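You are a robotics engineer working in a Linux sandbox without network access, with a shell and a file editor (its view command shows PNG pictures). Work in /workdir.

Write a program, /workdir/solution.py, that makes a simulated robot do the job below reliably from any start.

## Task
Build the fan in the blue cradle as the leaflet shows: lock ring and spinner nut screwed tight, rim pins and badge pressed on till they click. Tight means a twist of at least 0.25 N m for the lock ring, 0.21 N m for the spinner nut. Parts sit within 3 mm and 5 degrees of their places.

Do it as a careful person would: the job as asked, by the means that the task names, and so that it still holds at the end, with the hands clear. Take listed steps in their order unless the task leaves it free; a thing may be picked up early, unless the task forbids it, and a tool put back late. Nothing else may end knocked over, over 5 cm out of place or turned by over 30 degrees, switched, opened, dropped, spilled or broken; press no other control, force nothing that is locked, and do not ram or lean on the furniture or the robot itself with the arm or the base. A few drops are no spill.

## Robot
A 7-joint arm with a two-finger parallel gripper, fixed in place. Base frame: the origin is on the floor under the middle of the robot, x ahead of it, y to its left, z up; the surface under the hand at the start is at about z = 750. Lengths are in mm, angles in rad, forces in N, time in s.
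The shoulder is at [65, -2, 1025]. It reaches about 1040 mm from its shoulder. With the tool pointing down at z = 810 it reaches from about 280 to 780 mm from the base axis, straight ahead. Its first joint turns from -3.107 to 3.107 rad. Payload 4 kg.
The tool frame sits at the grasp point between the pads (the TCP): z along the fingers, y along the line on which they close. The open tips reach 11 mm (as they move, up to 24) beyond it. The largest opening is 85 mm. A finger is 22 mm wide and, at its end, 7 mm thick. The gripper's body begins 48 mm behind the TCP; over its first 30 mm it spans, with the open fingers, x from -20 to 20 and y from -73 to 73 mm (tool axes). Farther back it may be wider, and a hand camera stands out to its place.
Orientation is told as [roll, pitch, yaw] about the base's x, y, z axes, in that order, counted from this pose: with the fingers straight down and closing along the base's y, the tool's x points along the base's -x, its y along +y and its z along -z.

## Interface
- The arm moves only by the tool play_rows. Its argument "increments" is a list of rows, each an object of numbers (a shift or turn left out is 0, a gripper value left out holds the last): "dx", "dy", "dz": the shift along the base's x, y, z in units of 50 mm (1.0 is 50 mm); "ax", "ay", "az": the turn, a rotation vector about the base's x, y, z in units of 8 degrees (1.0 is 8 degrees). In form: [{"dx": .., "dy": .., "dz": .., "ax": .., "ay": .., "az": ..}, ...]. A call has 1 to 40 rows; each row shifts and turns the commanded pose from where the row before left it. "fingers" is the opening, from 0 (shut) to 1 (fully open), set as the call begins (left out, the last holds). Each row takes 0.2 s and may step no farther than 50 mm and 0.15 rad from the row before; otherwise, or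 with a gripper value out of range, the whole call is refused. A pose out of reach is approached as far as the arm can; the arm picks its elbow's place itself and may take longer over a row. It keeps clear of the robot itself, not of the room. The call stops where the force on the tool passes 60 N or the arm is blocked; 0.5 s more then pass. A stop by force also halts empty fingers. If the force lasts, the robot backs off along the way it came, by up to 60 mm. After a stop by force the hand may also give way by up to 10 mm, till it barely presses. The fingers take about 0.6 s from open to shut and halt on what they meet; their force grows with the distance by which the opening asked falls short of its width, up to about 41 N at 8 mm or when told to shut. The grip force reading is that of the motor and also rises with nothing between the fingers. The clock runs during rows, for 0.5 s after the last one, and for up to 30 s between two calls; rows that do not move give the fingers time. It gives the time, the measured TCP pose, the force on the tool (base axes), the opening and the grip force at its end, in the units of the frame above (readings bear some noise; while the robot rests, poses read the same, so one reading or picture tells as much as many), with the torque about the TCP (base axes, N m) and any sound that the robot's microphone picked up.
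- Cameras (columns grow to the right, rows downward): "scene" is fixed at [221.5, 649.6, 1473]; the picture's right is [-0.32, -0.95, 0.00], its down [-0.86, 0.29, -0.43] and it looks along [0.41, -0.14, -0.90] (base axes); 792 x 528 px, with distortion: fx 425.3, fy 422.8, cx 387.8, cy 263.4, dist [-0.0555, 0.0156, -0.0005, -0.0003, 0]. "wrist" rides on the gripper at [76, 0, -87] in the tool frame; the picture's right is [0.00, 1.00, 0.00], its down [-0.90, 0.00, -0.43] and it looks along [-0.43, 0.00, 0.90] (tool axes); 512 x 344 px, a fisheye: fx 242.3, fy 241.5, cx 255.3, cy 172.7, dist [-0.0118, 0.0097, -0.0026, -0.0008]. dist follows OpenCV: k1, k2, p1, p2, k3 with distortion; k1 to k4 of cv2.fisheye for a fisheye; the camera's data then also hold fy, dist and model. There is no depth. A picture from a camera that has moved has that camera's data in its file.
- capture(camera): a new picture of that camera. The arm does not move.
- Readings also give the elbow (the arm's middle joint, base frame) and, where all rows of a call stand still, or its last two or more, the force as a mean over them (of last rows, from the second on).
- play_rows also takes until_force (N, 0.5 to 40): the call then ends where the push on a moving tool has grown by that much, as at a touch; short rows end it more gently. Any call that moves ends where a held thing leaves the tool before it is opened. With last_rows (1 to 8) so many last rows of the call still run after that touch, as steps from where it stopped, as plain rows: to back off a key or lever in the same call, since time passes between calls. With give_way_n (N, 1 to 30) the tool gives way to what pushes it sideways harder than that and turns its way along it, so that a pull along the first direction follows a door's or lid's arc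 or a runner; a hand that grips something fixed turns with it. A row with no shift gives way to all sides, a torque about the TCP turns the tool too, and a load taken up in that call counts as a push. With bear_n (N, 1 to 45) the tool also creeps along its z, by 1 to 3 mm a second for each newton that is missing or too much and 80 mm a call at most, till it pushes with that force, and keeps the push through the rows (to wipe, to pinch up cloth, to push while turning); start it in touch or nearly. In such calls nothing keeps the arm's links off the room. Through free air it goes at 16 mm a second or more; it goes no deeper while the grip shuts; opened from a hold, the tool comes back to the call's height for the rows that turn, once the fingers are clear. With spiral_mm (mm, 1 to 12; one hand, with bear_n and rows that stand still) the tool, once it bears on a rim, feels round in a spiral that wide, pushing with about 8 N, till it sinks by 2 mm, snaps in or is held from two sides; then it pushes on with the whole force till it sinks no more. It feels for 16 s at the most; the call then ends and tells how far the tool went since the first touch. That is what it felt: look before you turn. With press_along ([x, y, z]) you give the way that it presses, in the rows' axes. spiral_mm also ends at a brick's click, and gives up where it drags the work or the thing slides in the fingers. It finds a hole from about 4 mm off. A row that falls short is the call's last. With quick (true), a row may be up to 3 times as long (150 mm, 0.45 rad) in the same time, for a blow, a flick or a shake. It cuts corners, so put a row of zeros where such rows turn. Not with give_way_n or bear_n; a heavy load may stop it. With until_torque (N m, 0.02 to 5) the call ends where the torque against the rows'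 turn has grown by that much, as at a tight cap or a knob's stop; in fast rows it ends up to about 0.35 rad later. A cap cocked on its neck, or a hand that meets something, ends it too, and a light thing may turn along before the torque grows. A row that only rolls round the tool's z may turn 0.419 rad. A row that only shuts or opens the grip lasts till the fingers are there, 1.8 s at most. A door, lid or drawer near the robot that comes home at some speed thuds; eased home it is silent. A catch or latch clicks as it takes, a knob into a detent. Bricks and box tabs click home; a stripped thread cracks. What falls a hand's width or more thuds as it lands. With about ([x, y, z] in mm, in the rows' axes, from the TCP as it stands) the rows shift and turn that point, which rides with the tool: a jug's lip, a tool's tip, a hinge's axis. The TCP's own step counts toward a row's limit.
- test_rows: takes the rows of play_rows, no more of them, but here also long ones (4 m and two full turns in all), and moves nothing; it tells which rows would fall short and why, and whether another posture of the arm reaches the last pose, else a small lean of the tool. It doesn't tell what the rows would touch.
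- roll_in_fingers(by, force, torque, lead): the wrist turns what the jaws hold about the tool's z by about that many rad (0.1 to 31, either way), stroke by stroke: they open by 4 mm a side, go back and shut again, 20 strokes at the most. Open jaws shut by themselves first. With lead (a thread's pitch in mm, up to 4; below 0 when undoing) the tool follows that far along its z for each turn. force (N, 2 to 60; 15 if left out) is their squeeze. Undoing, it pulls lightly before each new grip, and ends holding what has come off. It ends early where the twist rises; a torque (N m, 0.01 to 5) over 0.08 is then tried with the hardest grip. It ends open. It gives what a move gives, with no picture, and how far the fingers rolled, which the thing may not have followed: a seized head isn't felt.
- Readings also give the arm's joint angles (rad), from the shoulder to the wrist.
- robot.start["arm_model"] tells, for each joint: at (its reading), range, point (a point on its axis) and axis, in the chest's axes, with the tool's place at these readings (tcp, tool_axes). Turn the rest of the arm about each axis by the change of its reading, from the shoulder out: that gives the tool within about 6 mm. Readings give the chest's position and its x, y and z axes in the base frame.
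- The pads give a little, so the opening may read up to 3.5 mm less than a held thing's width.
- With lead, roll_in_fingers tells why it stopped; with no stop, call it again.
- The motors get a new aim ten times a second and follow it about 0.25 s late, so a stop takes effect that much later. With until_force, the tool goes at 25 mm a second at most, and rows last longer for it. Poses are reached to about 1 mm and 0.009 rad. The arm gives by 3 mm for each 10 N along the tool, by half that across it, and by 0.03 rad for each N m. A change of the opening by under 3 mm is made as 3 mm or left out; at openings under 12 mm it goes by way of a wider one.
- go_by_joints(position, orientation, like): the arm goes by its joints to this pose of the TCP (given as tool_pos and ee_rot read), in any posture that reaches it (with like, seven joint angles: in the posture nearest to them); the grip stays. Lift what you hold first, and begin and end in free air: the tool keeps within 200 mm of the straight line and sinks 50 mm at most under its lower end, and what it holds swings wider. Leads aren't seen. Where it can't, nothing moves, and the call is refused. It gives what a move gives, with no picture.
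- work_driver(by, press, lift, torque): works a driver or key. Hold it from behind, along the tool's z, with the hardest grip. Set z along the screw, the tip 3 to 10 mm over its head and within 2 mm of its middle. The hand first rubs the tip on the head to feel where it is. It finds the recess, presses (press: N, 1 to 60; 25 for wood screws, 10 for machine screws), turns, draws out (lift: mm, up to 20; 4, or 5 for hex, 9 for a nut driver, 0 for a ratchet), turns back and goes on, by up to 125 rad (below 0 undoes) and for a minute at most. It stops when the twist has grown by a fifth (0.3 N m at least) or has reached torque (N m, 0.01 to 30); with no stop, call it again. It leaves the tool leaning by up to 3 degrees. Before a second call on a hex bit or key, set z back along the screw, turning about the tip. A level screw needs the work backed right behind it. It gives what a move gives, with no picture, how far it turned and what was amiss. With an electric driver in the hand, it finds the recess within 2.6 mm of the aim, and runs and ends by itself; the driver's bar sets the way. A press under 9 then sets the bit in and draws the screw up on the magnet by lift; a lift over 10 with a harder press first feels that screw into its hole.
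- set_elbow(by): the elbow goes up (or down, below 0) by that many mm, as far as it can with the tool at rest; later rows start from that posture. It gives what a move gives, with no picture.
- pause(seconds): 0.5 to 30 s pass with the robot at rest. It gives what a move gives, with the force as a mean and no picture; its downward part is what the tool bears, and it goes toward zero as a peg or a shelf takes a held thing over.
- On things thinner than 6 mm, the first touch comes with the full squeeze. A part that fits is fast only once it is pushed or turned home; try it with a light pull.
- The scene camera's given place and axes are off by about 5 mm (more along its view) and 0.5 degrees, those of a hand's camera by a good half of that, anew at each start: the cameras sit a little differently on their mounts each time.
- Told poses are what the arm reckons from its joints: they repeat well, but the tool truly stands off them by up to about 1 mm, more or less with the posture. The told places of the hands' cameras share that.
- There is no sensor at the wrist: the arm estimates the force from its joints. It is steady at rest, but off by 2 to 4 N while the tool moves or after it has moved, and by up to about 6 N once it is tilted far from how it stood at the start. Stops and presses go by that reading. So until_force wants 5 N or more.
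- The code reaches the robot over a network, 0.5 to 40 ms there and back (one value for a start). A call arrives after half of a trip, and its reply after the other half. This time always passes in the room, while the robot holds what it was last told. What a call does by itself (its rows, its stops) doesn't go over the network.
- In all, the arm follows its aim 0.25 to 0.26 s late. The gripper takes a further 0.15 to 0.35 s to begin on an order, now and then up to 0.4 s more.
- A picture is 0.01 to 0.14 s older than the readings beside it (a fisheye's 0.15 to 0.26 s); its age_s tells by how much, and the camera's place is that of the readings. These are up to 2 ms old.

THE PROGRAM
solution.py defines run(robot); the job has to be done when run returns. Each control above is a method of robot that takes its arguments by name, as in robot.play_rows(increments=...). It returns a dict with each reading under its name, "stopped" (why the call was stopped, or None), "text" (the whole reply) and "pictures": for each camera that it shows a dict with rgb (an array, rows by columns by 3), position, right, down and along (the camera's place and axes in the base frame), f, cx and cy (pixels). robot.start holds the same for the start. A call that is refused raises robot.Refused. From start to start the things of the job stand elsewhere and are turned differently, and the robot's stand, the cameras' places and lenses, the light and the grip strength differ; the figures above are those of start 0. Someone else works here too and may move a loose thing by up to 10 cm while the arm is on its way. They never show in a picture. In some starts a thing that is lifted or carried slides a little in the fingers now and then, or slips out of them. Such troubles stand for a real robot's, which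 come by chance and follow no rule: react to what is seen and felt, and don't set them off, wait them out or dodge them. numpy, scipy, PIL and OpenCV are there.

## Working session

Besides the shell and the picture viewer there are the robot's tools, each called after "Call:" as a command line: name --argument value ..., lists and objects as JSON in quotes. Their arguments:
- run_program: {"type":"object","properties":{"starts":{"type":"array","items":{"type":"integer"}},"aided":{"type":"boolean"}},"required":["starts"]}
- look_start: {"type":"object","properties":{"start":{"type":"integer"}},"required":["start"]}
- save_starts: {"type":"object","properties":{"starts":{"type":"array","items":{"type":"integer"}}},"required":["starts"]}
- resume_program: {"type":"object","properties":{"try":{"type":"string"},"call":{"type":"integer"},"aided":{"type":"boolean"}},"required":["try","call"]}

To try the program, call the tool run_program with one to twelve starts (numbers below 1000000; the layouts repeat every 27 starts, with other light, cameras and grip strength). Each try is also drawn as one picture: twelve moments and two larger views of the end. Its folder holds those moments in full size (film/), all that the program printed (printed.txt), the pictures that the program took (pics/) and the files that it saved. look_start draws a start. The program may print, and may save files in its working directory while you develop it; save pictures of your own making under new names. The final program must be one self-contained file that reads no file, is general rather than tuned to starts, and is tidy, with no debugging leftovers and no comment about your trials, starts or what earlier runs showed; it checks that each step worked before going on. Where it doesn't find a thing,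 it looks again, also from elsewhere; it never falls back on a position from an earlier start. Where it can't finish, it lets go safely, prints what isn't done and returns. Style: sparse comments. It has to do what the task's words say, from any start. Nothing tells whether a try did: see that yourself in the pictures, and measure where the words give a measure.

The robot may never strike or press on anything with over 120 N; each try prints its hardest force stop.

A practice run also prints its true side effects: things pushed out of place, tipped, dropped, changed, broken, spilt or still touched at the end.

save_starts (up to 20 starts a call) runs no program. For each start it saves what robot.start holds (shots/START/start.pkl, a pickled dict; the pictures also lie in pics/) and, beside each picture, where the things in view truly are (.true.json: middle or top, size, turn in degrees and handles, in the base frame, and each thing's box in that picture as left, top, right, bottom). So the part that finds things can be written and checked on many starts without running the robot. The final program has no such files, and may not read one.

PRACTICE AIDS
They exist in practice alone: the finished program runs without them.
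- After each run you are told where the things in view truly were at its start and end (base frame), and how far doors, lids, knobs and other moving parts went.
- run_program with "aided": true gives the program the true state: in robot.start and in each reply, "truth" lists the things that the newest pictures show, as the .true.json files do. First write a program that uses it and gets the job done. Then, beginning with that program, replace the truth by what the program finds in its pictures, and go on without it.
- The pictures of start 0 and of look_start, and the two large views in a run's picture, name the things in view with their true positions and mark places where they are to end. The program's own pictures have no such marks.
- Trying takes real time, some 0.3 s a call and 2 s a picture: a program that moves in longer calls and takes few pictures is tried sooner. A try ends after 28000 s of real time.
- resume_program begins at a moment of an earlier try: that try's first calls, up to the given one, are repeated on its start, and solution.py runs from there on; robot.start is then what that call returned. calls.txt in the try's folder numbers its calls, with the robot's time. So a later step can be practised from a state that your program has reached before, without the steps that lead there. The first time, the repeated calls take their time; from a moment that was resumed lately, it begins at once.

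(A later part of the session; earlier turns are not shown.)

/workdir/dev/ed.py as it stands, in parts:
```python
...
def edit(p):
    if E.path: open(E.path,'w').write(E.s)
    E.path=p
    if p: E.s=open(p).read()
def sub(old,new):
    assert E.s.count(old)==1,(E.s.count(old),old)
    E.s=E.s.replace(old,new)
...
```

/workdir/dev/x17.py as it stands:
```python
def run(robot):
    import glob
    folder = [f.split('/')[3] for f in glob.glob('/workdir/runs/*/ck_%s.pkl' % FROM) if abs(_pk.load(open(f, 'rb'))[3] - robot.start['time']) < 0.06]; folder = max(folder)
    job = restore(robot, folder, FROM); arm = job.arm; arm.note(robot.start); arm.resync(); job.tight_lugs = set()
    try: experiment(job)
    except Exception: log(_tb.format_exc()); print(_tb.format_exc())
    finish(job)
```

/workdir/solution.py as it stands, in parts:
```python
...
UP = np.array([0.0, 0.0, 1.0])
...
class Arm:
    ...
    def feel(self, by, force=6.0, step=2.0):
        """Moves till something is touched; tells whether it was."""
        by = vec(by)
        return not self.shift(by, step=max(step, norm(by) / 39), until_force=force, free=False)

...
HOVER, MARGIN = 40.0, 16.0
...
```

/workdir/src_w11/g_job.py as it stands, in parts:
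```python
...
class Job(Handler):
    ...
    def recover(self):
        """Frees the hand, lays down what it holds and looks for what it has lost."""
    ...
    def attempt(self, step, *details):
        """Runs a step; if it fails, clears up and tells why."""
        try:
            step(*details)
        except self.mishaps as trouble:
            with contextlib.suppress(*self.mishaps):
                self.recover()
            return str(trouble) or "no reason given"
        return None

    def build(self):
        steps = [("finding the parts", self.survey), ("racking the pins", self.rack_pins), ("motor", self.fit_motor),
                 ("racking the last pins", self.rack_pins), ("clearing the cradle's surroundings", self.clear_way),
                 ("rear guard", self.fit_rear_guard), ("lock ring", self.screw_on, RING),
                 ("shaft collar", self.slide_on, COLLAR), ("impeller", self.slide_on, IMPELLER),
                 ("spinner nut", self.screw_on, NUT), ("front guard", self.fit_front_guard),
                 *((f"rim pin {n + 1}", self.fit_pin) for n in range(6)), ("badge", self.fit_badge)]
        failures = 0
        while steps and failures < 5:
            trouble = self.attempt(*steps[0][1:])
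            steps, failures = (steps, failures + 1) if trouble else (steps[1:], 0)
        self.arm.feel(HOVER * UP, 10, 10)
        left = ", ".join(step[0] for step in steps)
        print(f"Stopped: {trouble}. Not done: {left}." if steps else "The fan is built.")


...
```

Call:
run_program --starts '[124,125,126,127,128,129,130,131,132,133,134,135]'

```text
start 124: the program ran to its end; ended at 1415 s after 762 calls; force stops 0; side effects: none; picture: runs/072_start124/film.png
truly, at the start (base frame, mm): fan motor middle [403.0, 262.0, 813.0], turned 86.0 degrees; dished rear guard middle [58.0, 539.0, 772.0], turned -41.0 degrees; shaft collar middle [652.0, 348.0, 755.0], turned -125.0 degrees; small impeller middle [266.0, 658.0, 761.0], turned -30.0 degrees; small front guard middle [539.0, 44.0, 782.0], turned -7.0 degrees; lock ring middle [689.0, 245.0, 757.0], turned -143.0 degrees; spinner nut middle [789.0, 265.0, 761.0], turned -101.0 degrees; centre badge middle [143.0, 806.0, 755.0], turned -15.0 degrees; rim pin middle [355.0, 144.0, 756.0], turned -115.0 degrees; rim pin middle [416.0, 506.0, 756.0], turned 162.0 degrees; rim pin middle [318.0, 293.0, 756.0], turned 90.0 degrees; rim pin middle [316.0, 172.0, 756.0], turned 109.0 degrees; rim pin middle [262.0, 378.0, 759.0], turned -133.0 degrees; rim pin middle [257.0, 325.0, 756.0], turned -142.0 degrees
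truly, at the end (base frame, mm): fan motor middle [339.0, 396.0, 823.0], turned 135.0 degrees; dished rear guard middle [339.0, 396.0, 842.0], turned -107.0 degrees; small impeller middle [342.0, 388.0, 861.0], turned -29.0 degrees; small front guard middle [339.0, 396.0, 892.0], turned 73.0 degrees; lock ring middle [339.0, 396.0, 831.0], turned -177.0 degrees; spinner nut middle [339.0, 396.0, 883.0], turned -159.0 degrees; centre badge middle [339.0, 396.0, 924.0], turned -45.0 degrees; rim pin middle [450.0, 422.0, 864.0], turned -90.0 degrees; rim pin middle [417.0, 313.0, 864.0], turned 62.0 degrees; rim pin middle [306.0, 287.0, 864.0], turned 45.0 degrees; rim pin middle [372.0, 505.0, 864.0], turned -151.0 degrees; rim pin middle [261.0, 479.0, 864.0], turned 105.0 degrees; rim pin middle [228.0, 370.0, 864.0], turned 39.0 degrees; leaflet middle [669.0, 553.0, 883.0], turned -45.0 degrees
The fan is built.

start 125: the program ran to its end; ended at 1417 s after 750 calls; force stops 0; side effects: none; picture: runs/072_start125/film.png
truly, at the start (base frame, mm): fan motor middle [668.0, 304.0, 813.0], turned -144.0 degrees; dished rear guard middle [32.0, 646.0, 772.0], turned -46.0 degrees; shaft collar middle [473.0, 472.0, 755.0], turned -97.0 degrees; small impeller middle [305.0, 708.0, 761.0], turned 152.0 degrees; small front guard middle [391.0, 234.0, 782.0], turned 147.0 degrees; lock ring middle [562.0, 65.0, 757.0], turned -8.0 degrees; spinner nut middle [435.0, 536.0, 761.0], turned 176.0 degrees; centre badge middle [126.0, 818.0, 755.0], turned -34.0 degrees; rim pin middle [350.0, 481.0, 756.0], turned 45.0 degrees; rim pin middle [237.0, 594.0, 756.0], turned -63.0 degrees; rim pin middle [236.0, 361.0, 756.0], turned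 119.0 degrees; rim pin middle [106.0, 337.0, 756.0], turned 41.0 degrees; rim pin middle [211.0, 560.0, 756.0], turned -35.0 degrees; rim pin middle [177.0, 515.0, 756.0], turned -68.0 degrees
truly, at the end (base frame, mm): dished rear guard middle [269.0, 467.0, 842.0], turned 15.0 degrees; small impeller middle [262.0, 472.0, 861.0], turned -179.0 degrees; small front guard middle [268.0, 467.0, 892.0], turned -165.0 degrees; lock ring middle [268.0, 467.0, 831.0], turned 39.0 degrees; centre badge middle [268.0, 467.0, 924.0], turned -63.0 degrees; rim pin middle [298.0, 577.0, 864.0], turned 149.0 degrees; rim pin middle [349.0, 386.0, 864.0], turned -150.0 degrees; rim pin middle [379.0, 496.0, 865.0], turned -119.0 degrees; rim pin middle [158.0, 438.0, 865.0], turned 27.0 degrees; rim pin middle [188.0, 548.0, 864.0], turned -35.0 degrees; rim pin middle [239.0, 357.0, 864.0], turned -61.0 degrees; leaflet middle [622.0, 560.0, 883.0], turned -46.0 degrees
The fan is built.

start 126: the program ran to its end; ended at 1504 s after 804 calls; force stops 0; side effects: none; picture: runs/072_start126/film.png
truly, at the start (base frame, mm): fan motor middle [623.0, 265.0, 813.0], turned -68.0 degrees; dished rear guard middle [245.0, 362.0, 772.0], turned 73.0 degrees; shaft collar middle [915.0, -47.0, 755.0], turned 60.0 degrees; small impeller middle [450.0, 547.0, 761.0], turned 48.0 degrees; small front guard middle [612.0, 27.0, 782.0], turned -41.0 degrees; lock ring middle [820.0, -104.0, 757.0], turned -13.0 degrees; spinner nut middle [611.0, 381.0, 761.0], turned 130.0 degrees; centre badge middle [162.0, 631.0, 755.0], turned -71.0 degrees; rim pin middle [475.0, 147.0, 756.0], turned -66.0 degrees; rim pin middle [403.0, 145.0, 756.0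], turned -137.0 degrees; rim pin middle [424.0, 186.0, 756.0], turned 58.0 degrees; rim pin middle [562.0, 404.0, 756.0], turned -64.0 degrees; rim pin middle [690.0, 285.0, 756.0], turned -136.0 degrees; rim pin middle [502.0, 399.0, 756.0], turned -17.0 degrees
truly, at the end (base frame, mm): fan motor middle [481.0, 255.0, 823.0], turned -44.0 degrees; dished rear guard middle [481.0, 255.0, 842.0], turned 14.0 degrees; small impeller middle [488.0, 254.0, 861.0], turned 31.0 degrees; small front guard middle [481.0, 254.0, 892.0], turned 14.0 degrees; lock ring middle [481.0, 255.0, 831.0], turned 35.0 degrees; spinner nut middle [481.0, 255.0, 883.0], turned 117.0 degrees; centre badge middle [481.0, 254.0, 924.0], turned -40.0 degrees; rim pin middle [560.0, 173.0, 864.0], turned 163.0 degrees; rim pin middle [513.0, 364.0, 864.0], turned 60.0 degrees; rim pin middle [449.0, 145.0, 864.0], turned 90.0 degrees; rim pin middle [370.0, 228.0, 864.0], turned 49.0 degrees; rim pin middle [402.0, 337.0, 864.0], turned -15.0 degrees; rim pin middle [591.0, 282.0, 864.0], turned 60.0 degrees; leaflet middle [800.0, 419.0, 883.0], turned -45.0 degrees
The fan is built.

start 127: the program ran to its end; ended at 1347 s after 729 calls; force stops 0; side effects: none; picture: runs/072_start127/film.png
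truly, at the start (base frame, mm): fan motor middle [602.0, 263.0, 813.0], turned 102.0 degrees; dished rear guard middle [-22.0, 625.0, 772.0], turned -44.0 degrees; shaft collar middle [246.0, 334.0, 755.0], turned 41.0 degrees; small impeller middle [227.0, 762.0, 761.0], turned -36.0 degrees; small front guard middle [431.0, 170.0, 782.0], turned -44.0 degrees; lock ring middle [588.0, 373.0, 757.0], turned -129.0 degrees; spinner nut middle [433.0, 380.0, 761.0], turned 115.0 degrees; centre badge middle [48.0, 809.0, 755.0], turned -45.0 degrees; rim pin middle [155.0, 405.0, 756.0], turned 128.0 degrees; rim pin middle [363.0, 387.0, 756.0], turned 52.0 degrees; rim pin middle [213.0, 238.0, 756.0], turned -123.0 degrees; rim pin middle [189.0, 370.0, 756.0], turned -5.0 degrees; rim pin middle [334.0, 319.0, 756.0], turned -39.0 degrees; rim pin middle [341.0, 537.0, 756.0], turned 2.0 degrees
truly, at the end (base frame, mm): fan motor middle [269.0, 467.0, 823.0], turned 136.0 degrees; dished rear guard middle [269.0, 467.0, 842.0], turned -46.0 degrees; small impeller middle [268.0, 459.0, 861.0], turned -55.0 degrees; small front guard middle [269.0, 467.0, 892.0], turned 14.0 degrees; lock ring middle [269.0, 467.0, 831.0], turned -102.0 degrees; centre badge middle [269.0, 467.0, 924.0], turned -75.0 degrees; rim pin middle [348.0, 385.0, 864.0], turned -91.0 degrees; rim pin middle [300.0, 576.0, 864.0], turned 60.0 degrees; rim pin middle [238.0, 357.0, 864.0], turned -61.0 degrees; rim pin middle [158.0, 439.0, 864.0], turned 31.0 degrees; rim pin middle [379.0, 495.0, 864.0], turned -122.0 degrees; rim pin middle [189.0, 549.0, 864.0], turned 87.0 degrees; leaflet middle [560.0, 658.0, 883.0], turned -47.0 degrees
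The fan is built.

start 128: the program ran to its end; ended at 1376 s after 737 calls; force stops 0; side effects: none; picture: runs/072_start128/film.png
truly, at the start (base frame, mm): fan motor middle [563.0, 432.0, 813.0], turned -174.0 degrees; dished rear guard middle [171.0, 566.0, 772.0], turned 138.0 degrees; shaft collar middle [485.0, 350.0, 755.0], turned 46.0 degrees; small impeller middle [397.0, 754.0, 761.0], turned 105.0 degrees; small front guard middle [565.0, 184.0, 782.0], turned -42.0 degrees; lock ring middle [821.0, 248.0, 757.0], turned 104.0 degrees; spinner nut middle [665.0, 340.0, 761.0], turned 49.0 degrees; centre badge middle [130.0, 773.0, 755.0], turned -175.0 degrees; rim pin middle [360.0, 393.0, 756.0], turned -38.0 degrees; rim pin middle [408.0, 340.0, 756.0], turned -67.0 degrees; rim pin middle [346.0, 601.0, 756.0], turned 136.0 degrees; rim pin middle [503.0, 390.0, 756.0], turned 24.0 degrees; rim pin middle [396.0, 229.0, 756.0], turned -137.0 degrees; rim pin middle [334.0, 417.0, 756.0], turned 52.0 degrees
truly, at the end (base frame, mm): dished rear guard middle [410.0, 467.0, 842.0], turned 133.0 degrees; small impeller middle [414.0, 473.0, 861.0], turned 89.0 degrees; small front guard middle [410.0, 467.0, 892.0], turned 13.0 degrees; lock ring middle [410.0, 466.0, 831.0], turned 31.0 degrees; centre badge middle [410.0, 467.0, 924.0], turned -175.0 degrees; rim pin middle [376.0, 358.0, 864.0], turned 149.0 degrees; rim pin middle [444.0, 575.0, 864.0], turned 88.0 degrees; rim pin middle [299.0, 441.0, 864.0], turned -120.0 degrees; rim pin middle [332.0, 550.0, 864.0], turned 43.0 degrees; rim pin middle [521.0, 492.0, 864.0], turned 52.0 degrees; rim pin middle [487.0, 383.0, 864.0], turned -167.0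 degrees; leaflet middle [721.0, 554.0, 883.0], turned -53.0 degrees
The fan is built.

start 129: the program ran to its end; ended at 1599 s after 878 calls; force stops 0; side effects: none; picture: runs/072_start129/film.png
truly, at the start (base frame, mm): fan motor middle [298.0, 346.0, 813.0], turned 19.0 degrees; dished rear guard middle [117.0, 551.0, 772.0], turned -43.0 degrees; shaft collar middle [904.0, 226.0, 755.0], turned 165.0 degrees; small impeller middle [386.0, 646.0, 761.0], turned -51.0 degrees; small front guard middle [616.0, 38.0, 782.0], turned 89.0 degrees; lock ring middle [518.0, 516.0, 757.0], turned 34.0 degrees; spinner nut middle [456.0, 245.0, 761.0], turned 122.0 degrees; centre badge middle [402.0, 825.0, 755.0], turned -35.0 degrees; rim pin middle [562.0, 411.0, 756.0], turned 82.0 degrees; rim pin middle [469.0, 357.0, 760.0], turned -46.0 degrees; rim pin middle [416.0, 215.0, 756.0], turned -61.0 degrees; rim pin middle [172.0, 354.0, 756.0], turned 83.0 degrees; rim pin middle [258.0, 428.0, 756.0], turned -21.0 degrees; rim pin middle [453.0, 182.0, 756.0], turned -54.0 degrees
truly, at the end (base frame, mm): dished rear guard middle [410.0, 396.0, 842.0], turned -106.0 degrees; small impeller middle [413.0, 389.0, 861.0], turned -27.0 degrees; small front guard middle [409.0, 396.0, 892.0], turned 134.0 degrees; lock ring middle [409.0, 396.0, 831.0], turned -2.0 degrees; centre badge middle [409.0, 396.0, 924.0], turned -80.0 degrees; rim pin middle [378.0, 287.0, 864.0], turned -2.0 degrees; rim pin middle [299.0, 369.0, 864.0], turned 78.0 degrees; rim pin middle [330.0, 479.0, 864.0], turned -120.0 degrees; rim pin middle [520.0, 424.0, 864.0], turned 120.0 degrees; rim pin middle [489.0, 314.0, 864.0], turned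 -122.0 degrees; rim pin middle [441.0, 506.0, 864.0], turned 152.0 degrees; leaflet middle [738.0, 521.0, 883.0], turned -42.0 degrees
The fan is built.

start 130: the program ran to its end; ended at 1577 s after 845 calls; force stops 0; side effects: none; picture: runs/072_start130/film.png
truly, at the start (base frame, mm): fan motor middle [649.0, -174.0, 813.0], turned 150.0 degrees; dished rear guard middle [376.0, 535.0, 772.0], turned 178.0 degrees; shaft collar middle [601.0, -83.0, 755.0], turned -55.0 degrees; small impeller middle [687.0, 438.0, 761.0], turned -177.0 degrees; small front guard middle [395.0, -126.0, 782.0], turned 173.0 degrees; lock ring middle [584.0, 83.0, 757.0], turned -18.0 degrees; spinner nut middle [664.0, 149.0, 761.0], turned 138.0 degrees; centre badge middle [680.0, 585.0, 755.0], turned 111.0 degrees; rim pin middle [482.0, 356.0, 756.0], turned -19.0 degrees; rim pin middle [552.0, 332.0, 756.0], turned -17.0 degrees; rim pin middle [493.0, 91.0, 756.0], turned 60.0 degrees; rim pin middle [362.0, 120.0, 756.0], turned 88.0 degrees; rim pin middle [351.0, 305.0, 756.0], turned 89.0 degrees; rim pin middle [551.0, 160.0, 756.0], turned -158.0 degrees; leaflet middle [806.0, 74.0, 883.0], turned -88.0 degrees
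truly, at the end (base frame, mm): dished rear guard middle [470.0, 190.0, 842.0], turned 149.0 degrees; small impeller middle [471.0, 198.0, 861.0], turned 121.0 degrees; small front guard middle [470.0, 190.0, 892.0], turned -151.0 degrees; lock ring middle [470.0, 190.0, 831.0], turned -3.0 degrees; spinner nut middle [470.0, 190.0, 883.0], turned -79.0 degrees; centre badge middle [470.0, 190.0, 924.0], turned 76.0 degrees; rim pin middle [473.0, 304.0, 864.0], turned -32.0 degrees; rim pin middle [467.0, 76.0, 864.0], turned 151.0 degrees; rim pin middle [370.0, 135.0, 864.0], turned -179.0 degrees; rim pin middle [373.0, 249.0, 864.0], turned -105.0 degrees; rim pin middle [568.0, 131.0, 864.0], turned -177.0 degrees; rim pin middle [570.0, 245.0, 864.0], turned 165.0 degrees; leaflet middle [806.0, 74.0, 883.0], turned -88.0 degrees
The fan is built.

start 131: the program ran to its end; ended at 1415 s after 776 calls; force stops 0; side effects: none; picture: runs/072_start131/film.png
truly, at the start (base frame, mm): fan motor middle [553.0, 288.0, 813.0], turned 114.0 degrees; dished rear guard middle [144.0, 602.0, 772.0], turned -47.0 degrees; shaft collar middle [389.0, 341.0, 755.0], turned -44.0 degrees; small impeller middle [390.0, 771.0, 761.0], turned -32.0 degrees; small front guard middle [672.0, 134.0, 782.0], turned 37.0 degrees; lock ring middle [600.0, 493.0, 757.0], turned -11.0 degrees; spinner nut middle [633.0, 399.0, 761.0], turned 161.0 degrees; centre badge middle [357.0, 572.0, 755.0], turned 126.0 degrees; rim pin middle [475.0, 377.0, 756.0], turned -45.0 degrees; rim pin middle [274.0, 435.0, 756.0], turned 14.0 degrees; rim pin middle [436.0, 532.0, 760.0], turned 49.0 degrees; rim pin middle [431.0, 301.0, 756.0], turned 55.0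 degrees; rim pin middle [459.0, 578.0, 756.0], turned 74.0 degrees; rim pin middle [412.0, 256.0, 756.0], turned 141.0 degrees
truly, at the end (base frame, mm): dished rear guard middle [410.0, 467.0, 842.0], turned -47.0 degrees; small impeller middle [405.0, 461.0, 861.0], turned -90.0 degrees; small front guard middle [410.0, 467.0, 892.0], turned 13.0 degrees; lock ring middle [410.0, 467.0, 831.0], turned -19.0 degrees; spinner nut middle [410.0, 467.0, 883.0], turned 118.0 degrees; centre badge middle [410.0, 467.0, 924.0], turned -138.0 degrees; rim pin middle [299.0, 442.0, 864.0], turned 62.0 degrees; rim pin middle [376.0, 358.0, 864.0], turned 42.0 degrees; rim pin middle [443.0, 576.0, 864.0], turned 119.0 degrees; rim pin middle [521.0, 493.0, 864.0], turned 28.0 degrees; rim pin middle [487.0, 384.0, 864.0], turned -120.0 degrees; rim pin middle [332.0, 551.0, 864.0], turned 136.0 degrees; leaflet middle [732.0, 597.0, 883.0], turned -43.0 degrees
The fan is built.

start 132: the program ran to its end; ended at 1299 s after 703 calls; force stops 0; side effects: none; picture: runs/072_start132/film.png
truly, at the start (base frame, mm): fan motor middle [536.0, 385.0, 813.0], turned -138.0 degrees; dished rear guard middle [105.0, 512.0, 772.0], turned -44.0 degrees; shaft collar middle [540.0, 303.0, 755.0], turned -123.0 degrees; small impeller middle [434.0, 683.0, 761.0], turned 109.0 degrees; small front guard middle [592.0, -5.0, 782.0], turned 106.0 degrees; lock ring middle [449.0, 223.0, 757.0], turned -40.0 degrees; spinner nut middle [530.0, 207.0, 761.0], turned 133.0 degrees; centre badge middle [260.0, 599.0, 755.0], turned 12.0 degrees; rim pin middle [346.0, 478.0, 756.0], turned -114.0 degrees; rim pin middle [273.0, 414.0, 756.0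], turned 76.0 degrees; rim pin middle [298.0, 292.0, 756.0], turned -22.0 degrees; rim pin middle [492.0, 280.0, 756.0], turned 39.0 degrees; rim pin middle [421.0, 108.0, 756.0], turned 0.0 degrees; rim pin middle [584.0, 287.0, 756.0], turned 135.0 degrees
truly, at the end (base frame, mm): dished rear guard middle [375.0, 361.0, 842.0], turned -46.0 degrees; small impeller middle [380.0, 367.0, 861.0], turned 89.0 degrees; small front guard middle [375.0, 361.0, 892.0], turned 134.0 degrees; lock ring middle [375.0, 361.0, 831.0], turned -50.0 degrees; centre badge middle [375.0, 361.0, 924.0], turned 43.0 degrees; rim pin middle [485.0, 389.0, 864.0], turned 102.0 degrees; rim pin middle [406.0, 471.0, 864.0], turned 106.0 degrees; rim pin middle [454.0, 279.0, 864.0], turned -136.0 degrees; rim pin middle [343.0, 252.0, 865.0], turned 3.0 degrees; rim pin middle [264.0, 334.0, 864.0], turned 1.0 degrees; rim pin middle [296.0, 444.0, 864.0], turned -31.0 degrees; leaflet middle [709.0, 453.0, 883.0], turned -53.0 degrees
The fan is built.

start 133: the program ran to its end; ended at 1436 s after 739 calls; force stops 0; side effects: none; picture: runs/072_start133/film.png
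truly, at the start (base frame, mm): fan motor middle [582.0, 207.0, 813.0], turned 91.0 degrees; dished rear guard middle [289.0, 465.0, 772.0], turned -53.0 degrees; shaft collar middle [635.0, 156.0, 755.0], turned -36.0 degrees; small impeller middle [561.0, 673.0, 761.0], turned 47.0 degrees; small front guard middle [766.0, -19.0, 782.0], turned 86.0 degrees; lock ring middle [959.0, 150.0, 757.0], turned -180.0 degrees; spinner nut middle [686.0, 328.0, 761.0], turned 130.0 degrees; centre badge middle [469.0, 535.0, 755.0], turned -96.0 degrees; rim pin middle [532.0, 460.0, 756.0], turned 84.0 degrees; rim pin middle [441.0, 284.0, 756.0], turned -130.0 degrees; rim pin middle [686.0, 261.0, 756.0], turned -90.0 degrees; rim pin middle [574.0, 417.0, 756.0], turned -105.0 degrees; rim pin middle [565.0, 104.0, 756.0], turned 24.0 degrees; rim pin middle [432.0, 332.0, 756.0], turned -143.0 degrees
truly, at the end (base frame, mm): fan motor middle [551.0, 326.0, 823.0], turned 136.0 degrees; dished rear guard middle [551.0, 325.0, 842.0], turned -106.0 degrees; small impeller middle [559.0, 324.0, 861.0], turned 31.0 degrees; small front guard middle [552.0, 325.0, 892.0], turned 134.0 degrees; lock ring middle [551.0, 326.0, 831.0], turned -99.0 degrees; spinner nut middle [551.0, 326.0, 883.0], turned 172.0 degrees; centre badge middle [552.0, 325.0, 924.0], turned -96.0 degrees; rim pin middle [662.0, 353.0, 864.0], turned -58.0 degrees; rim pin middle [472.0, 407.0, 864.0], turned -88.0 degrees; rim pin middle [583.0, 435.0, 864.0], turned 29.0 degrees; rim pin middle [441.0, 298.0, 864.0], turned -120.0 degrees; rim pin middle [520.0, 216.0, 864.0], turned 96.0 degrees; rim pin middle [631.0, 243.0, 864.0], turned -77.0 degrees; leaflet middle [801.0, 419.0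, 883.0], turned -50.0 degrees
The fan is built.

start 134: the program ran to its end; ended at 1439 s after 743 calls; force stops 0; side effects: none; picture: runs/072_start134/film.png
truly, at the start (base frame, mm): fan motor middle [544.0, -32.0, 813.0], turned -69.0 degrees; dished rear guard middle [340.0, 630.0, 772.0], turned -90.0 degrees; shaft collar middle [608.0, 9.0, 755.0], turned -17.0 degrees; small impeller middle [554.0, 532.0, 761.0], turned -87.0 degrees; small front guard middle [338.0, -26.0, 782.0], turned 91.0 degrees; lock ring middle [299.0, 198.0, 757.0], turned -92.0 degrees; spinner nut middle [515.0, 146.0, 761.0], turned -98.0 degrees; centre badge middle [547.0, 683.0, 755.0], turned -133.0 degrees; rim pin middle [417.0, 270.0, 760.0], turned -91.0 degrees; rim pin middle [519.0, 404.0, 756.0], turned -130.0 degrees; rim pin middle [284.0, 417.0, 756.0], turned 110.0 degrees; rim pin middle [404.0, 464.0, 756.0], turned -57.0 degrees; rim pin middle [235.0, 478.0, 756.0], turned 67.0 degrees; rim pin middle [404.0, 196.0, 756.0], turned -151.0 degrees; leaflet middle [762.0, 252.0, 883.0], turned -88.0 degrees
truly, at the end (base frame, mm): dished rear guard middle [420.0, 340.0, 842.0], turned -90.0 degrees; small impeller middle [415.0, 334.0, 861.0], turned -93.0 degrees; small front guard middle [419.0, 340.0, 892.0], turned 150.0 degrees; lock ring middle [420.0, 340.0, 831.0], turned 13.0 degrees; spinner nut middle [420.0, 340.0, 883.0], turned -83.0 degrees; centre badge middle [419.0, 340.0, 924.0], turned -133.0 degrees; rim pin middle [518.0, 397.0, 864.0], turned -135.0 degrees; rim pin middle [321.0, 283.0, 864.0], turned -14.0 degrees; rim pin middle [321.0, 397.0, 864.0], turned 46.0 degrees; rim pin middle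 [420.0, 454.0, 864.0], turned 150.0 degrees; rim pin middle [518.0, 283.0, 864.0], turned -166.0 degrees; rim pin middle [419.0, 226.0, 864.0], turned 161.0 degrees; leaflet middle [762.0, 252.0, 883.0], turned -88.0 degrees
The fan is built.

start 135: the program ran to its end; ended at 1373 s after 744 calls; force stops 0; side effects: none; picture: runs/072_start135/film.png
truly, at the start (base frame, mm): fan motor middle [633.0, 340.0, 813.0], turned -141.0 degrees; dished rear guard middle [307.0, 426.0, 772.0], turned -44.0 degrees; shaft collar middle [525.0, 111.0, 755.0], turned -116.0 degrees; small impeller middle [549.0, 592.0, 761.0], turned -59.0 degrees; small front guard middle [748.0, 6.0, 782.0], turned -40.0 degrees; lock ring middle [831.0, 182.0, 757.0], turned -7.0 degrees; spinner nut middle [645.0, 136.0, 761.0], turned -137.0 degrees; centre badge middle [328.0, 650.0, 755.0], turned -169.0 degrees; rim pin middle [485.0, 340.0, 756.0], turned 3.0 degrees; rim pin middle [451.0, 171.0, 756.0], turned -159.0 degrees; rim pin middle [434.0, 241.0, 756.0], turned -93.0 degrees; rim pin middle [499.0, 163.0, 756.0], turned -110.0 degrees; rim pin middle [356.0, 231.0, 756.0], turned -62.0 degrees; rim pin middle [703.0, 188.0, 756.0], turned 32.0 degrees
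truly, at the end (base frame, mm): fan motor middle [551.0, 255.0, 823.0], turned -46.0 degrees; dished rear guard middle [551.0, 255.0, 842.0], turned -48.0 degrees; small impeller middle [544.0, 252.0, 861.0], turned -121.0 degrees; small front guard middle [552.0, 255.0, 892.0], turned 12.0 degrees; lock ring middle [551.0, 255.0, 831.0], turned -43.0 degrees; spinner nut middle [551.0, 255.0, 883.0], turned 177.0 degrees; centre badge middle [552.0, 255.0, 924.0], turned -168.0 degrees; rim pin middle [439.0, 232.0, 864.0], turned -91.0 degrees; rim pin middle [475.0, 340.0, 864.0], turned -155.0 degrees; rim pin middle [587.0, 363.0, 864.0], turned 73.0 degrees; rim pin middle [627.0, 170.0, 864.0], turned 176.0 degrees; rim pin middle [515.0, 147.0, 864.0], turned -77.0 degrees; rim pin middle [663.0, 278.0, 864.0], turned 148.0 degrees; leaflet middle [900.0, 342.0, 883.0], turned -46.0 degrees
The fan is built.
```

```bash
cd /workdir && ls runs/072_start129 runs/072_start129/film | head -30; head -5 runs/072_start129/calls.txt | cut -c1-300; grep -n -i "roll" runs/072_start129/calls.txt | cut -c1-300 | head; grep -il -E "thud|left|slip" runs/072_start1*/calls.txt
```

```text
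runs/072_start129:
calls.txt
film
film.png
pics
printed.txt
solution.py

runs/072_start129/film:
00_0s.png
01_36s.png
02_101s.png
03_146s.png
04_230s.png
05_331s.png
06_517s.png
07_707s.png
08_936s.png
09_1148s.png
10_1429s.png
11_1599s.png
1 5.3 s play_rows
2 6.3 s pause
3 6.3 s capture
4 10.8 s play_rows
5 11.8 s pause
466:466 816.9 s roll_in_fingers
468:468 888.3 s roll_in_fingers
470:470 925.9 s roll_in_fingers
585:585 1148.2 s roll_in_fingers
587:587 1217.0 s roll_in_fingers
589:589 1253.4 s roll_in_fingers
```

View /workdir/runs/072_start129/film.png

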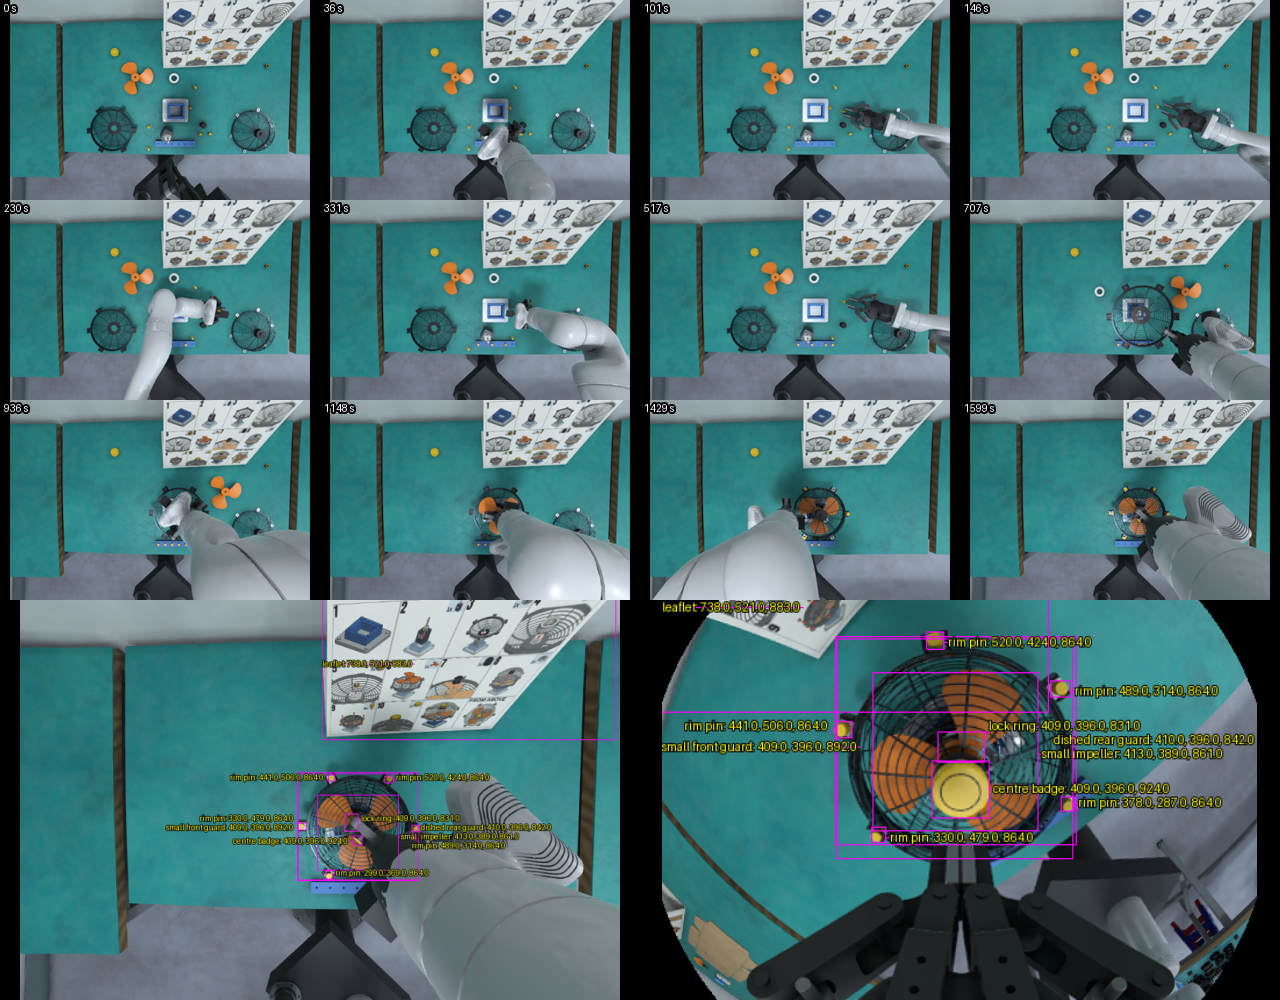

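```bash
cd /workdir && cp solution.py dev/solution_072.py && PYTHONPATH=dev python - <<'E'
from ed import *
edit('src/g_job.py')
sub('''        """Runs a step; if it fails, clears up and tells why."""
        try:
            step(*details)
        except self.mishaps as trouble:
            with contextlib.suppress(*self.mishaps):
                self.recover()
            return str(trouble) or "no reason given"
        return None
''','''        """Runs a step and tells whether it worked; if not, says why and clears up."""
        try:
            step(*details)
        except self.mishaps as trouble:
            print(f"Setback: {trouble}.")
            with contextlib.suppress(*self.mishaps):
                self.recover()
            return False
        return True
''')
sub('''            trouble = self.attempt(*steps[0][1:])
            steps, failures = (steps, failures + 1) if trouble else (steps[1:], 0)
        self.arm.feel(HOVER * UP, 10, 10)
        left = ", ".join(step[0] for step in steps)
        print(f"Stopped: {trouble}. Not done: {left}." if steps else "The fan is built.")
''','''            steps, failures = (steps[1:], 0) if self.attempt(*steps[0][1:]) else (steps, failures + 1)
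        self.arm.feel(HOVER * UP, 10, 10)
        print(f"Not done: {', '.join(step[0] for step in steps)}." if steps else "The fan is built.")
''')
edit(None)
E
grep -n "attempt" src/*.py dev/spy2.py dev/x11.py dev/x17.py dev/x20.py dev/x22.py dev/mock.py dev/dbg.py; cat dev/x11.py; cat dev/spy2.py
```

```text
src/g_job.py:156:                self.attempt(self.rack_pin, pin)
src/g_job.py:331:    def attempt(self, step, *details):
src/g_job.py:351:            steps, failures = (steps[1:], 0) if self.attempt(*steps[0][1:]) else (steps, failures + 1)
dev/x11.py:1:_attempt = Job.attempt
dev/x11.py:2:def attempt(self, step, *a):
dev/x11.py:3:    if step.__name__ == 'rack_pin': return _attempt(self, step, *a)
dev/x11.py:5:    log('>> STEP', name, 't', self.robot.last['time']); r = _attempt(self, step, *a)
dev/x11.py:8:Job.attempt = attempt
dev/mock.py:57:    def attempt(s,step,*a):
dev/mock.py:62:        return super().attempt(f,*a)
_attempt = Job.attempt
def attempt(self, step, *a):
    if step.__name__ == 'rack_pin': return _attempt(self, step, *a)
    name = step.__name__ + ''.join(_show(x).replace(' ', '') for x in a) + (str(7 - len(self.lugs)) if step.__name__ == 'fit_pin' else '')
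    log('>> STEP', name, 't', self.robot.last['time']); r = _attempt(self, step, *a)
    if not r: checkpoint(self, name)
    return r
Job.attempt = attempt
trace(Job, 'rack_pin', 'fit_motor', 'put_on', 'confirm', 'sits', 'screw_on', 'fit_pin', 'fit_badge', 'clear_way', 'survey', 'lay_down')
def finish(job):
    if job.robot.truth and job.foot is not None:
        job.look()
        for t in job.robot.truth:
            if t['name'] != 'leaflet': log('   END', t['name'], rel(vec(t['centre'])), t['yaw'], t['tilt'])
def run(robot):
    job = Job(Spy(robot))
    try:
        job.build()
    except Exception:
        log(_tb.format_exc()); print(_tb.format_exc()[-300:])
    finish(job)
TRUE = {'fan motor': MOTOR, 'dished rear guard': REAR_GUARD, 'shaft collar': COLLAR, 'small impeller': IMPELLER, 'small front guard': FRONT_GUARD,
        'lock ring': RING, 'spinner nut': NUT, 'centre badge': BADGE, 'rim pin': PIN, 'leaflet': LEAFLET}
_J = [None]
def rel(p): c = _J[0].cradle; return ((p - c.p) @ c.R).round(1) if c else p
def _show(x):
    if isinstance(x, Thing): return f'{x.kind.name}@{rel(x.p)}y{x.yaw / DEG:.0f}t{x.tilt / DEG:.0f}'
    if isinstance(x, Kind): return x.name
    if isinstance(x, Grip): return f'grip(side {bearing(x.R[:, 0]) / DEG:.0f} lean {np.arccos(-x.R[2, 2].clip(-1, 1)) / DEG:.0f} cost {x.cost:.1f})'
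    if isinstance(x, (tuple, list)): return '(' + ' '.join(filter(None, map(_show, x[:8]))) + ')' if len(x) < 14 else ''
    if isinstance(x, np.ndarray): return str(rel(x) if x.shape == (3,) and x[2] > 700 else x) if x.ndim == 1 else ''
    if isinstance(x, (float, np.floating)): return f'{x:.2f}'
    return str(x) if isinstance(x, (str, int, bool, np.bool_)) or x is None else ''
def trace(cls, *names):
    for name in names:
        def wrap_(f, name=name):
            @functools.wraps(f)
            def g(self, *a, **k):
                _J[0] = self; t = _time.process_time(); args = _show(a)
                try: r = f(self, *a, **k)
                except Trouble as e:
                    log(f'{name}{args} TROUBLE {e}'); raise
                log(f'{name}{args} -> {_show(r)} [{_time.process_time() - t:.1f}s]'); return r
            return g
        if hasattr(cls, name): setattr(cls, name, wrap_(getattr(cls, name)))
trace(Job, 'find_cradle', 'rescue', 'search', 'seek', 'plan', 'plan_move', 'put_down', 'recover', 'lower', 'inspect', 'press')
_recognise, _fit = recognise, fit
def recognise(views, kind, spot, yaw, *a):
    q, t = _recognise(views, kind, spot, yaw, *a)
    if len(views) == 1 and norm(views[0].eye - spot) < 280:
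        log(f'  seen {_show(t)} q{q:.2f} moved {(t.middle - spot)[:2]}'); snap(views[0], [(kind.pieces, t.p, t.R)], kind.name)
    return q, t
def fit(views, pieces, p, R, slack, *a, **k):
    p2, R2, q = _fit(views, pieces, p, R, slack, *a, **k)
    if slack[0] == 6: return p2, R2, q
    name = [n for n, kd in _KINDS.items() if kd.pieces and any(x is y for x in pieces for y in kd.pieces)]
    ax = k.get('axes', a[1] if len(a) > 1 else _J[0].cradle.R)
    log(f'  fit {name[0] if name else ""} at {rel(p2)} d{(p2 - p) @ ax} r{rotvec(R2 @ R.T) @ ax / DEG} q{q:.2f} -> s{_shot[0] + 1}'); snap(views[0], [(pieces, p2, R2)], 'fit ' + (name[0] if name else ''))
    return p2, R2, q
def truth_near(job, p, r=30):
    for t in job.robot.truth or []:
        if norm(vec(t['centre']) - p) < r: log('   TRUTH', t['name'], rel(vec(t['centre'])), t['yaw'], t['tilt'], t['foot_top_z'])
def slip(self):
    p, R = self.held_pose(); k = self.held.kind
    c = p + R @ vec((-6.3, 4.6) if k is IMPELLER else (0, 0), 0 if k is PIN else k.height / 2)
    ts = [t for t in self.robot.truth or [] if TRUE.get(t['name']) is k]
    if ts:
        t = min(ts, key=lambda t: norm(vec(t['centre']) - c)); d = (vec(t['centre']) - c) @ self.arm.R * ([0, 0, 1] if k is IMPELLER else [1, 1, .3] if k is REAR_GUARD else 1)
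        log(f"   HOLD {k.name} truth-believed (tool) {d.round(1)} tilt {t['tilt']} vs {np.arccos(R[2, 2].clip(-1, 1)) / DEG:.0f}", 'SLID' if norm(d) > 2.5 else '')
_check = Job.check_hold
def check_hold(self, *a):
    p = self.held_pose()[0]; r = _check(self, *a)
    log(f'   check_hold {self.held.kind.name} -> {r} changed {norm(self.held_pose()[0] - p):.1f}', 'ADOPTED' if len(a) > 1 and norm(self.held_pose()[0] - p) > 1.9 else ''); slip(self); return r
Job.check_hold = check_hold
_press = Job.press
def press(self, tip, p, limit, idle, *w):
    arm = self.arm; out = self.outward(p); out = unit(out) if norm(out) > .5 else vec(1, 0, 0); ax = np.array([out, np.cross(UP, out), UP]); rows = []; move = Arm.play
    def note(): rows.append('%.1f,%.1f,%.1f:%.0f,%.0f,%.0f' % (*ax @ (arm.p + arm.R @ tip - p), *ax @ (arm.force - idle * [1, 1, 0])))
    def spy(*a, **k): r = move(*a, **k); note(); return r
    note(); Arm.play = spy
    try: return _press(self, tip, p, limit, idle, *w)
    finally: Arm.play = move; log(f'   PRESS idle {idle[2]:.0f}', ' '.join(rows))
Job.press = press
_release = Job.release
def release(self, *a):
    if self.held.kind is PIN and self.robot.truth:
        p = self.held_pose()[0]; ts = [t for t in self.robot.truth if t['name'] == 'rim pin' and norm(vec(t['centre']) - p) < 6 and t['tilt'] < 20]
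        if ts and p[2] < 790: log('   GAP', ts[0]['centre'][2] - 766, round(p[2] - 766, 1), round(self.arm.force[2], 1))
    return _release(self, *a)
Job.release = release
```

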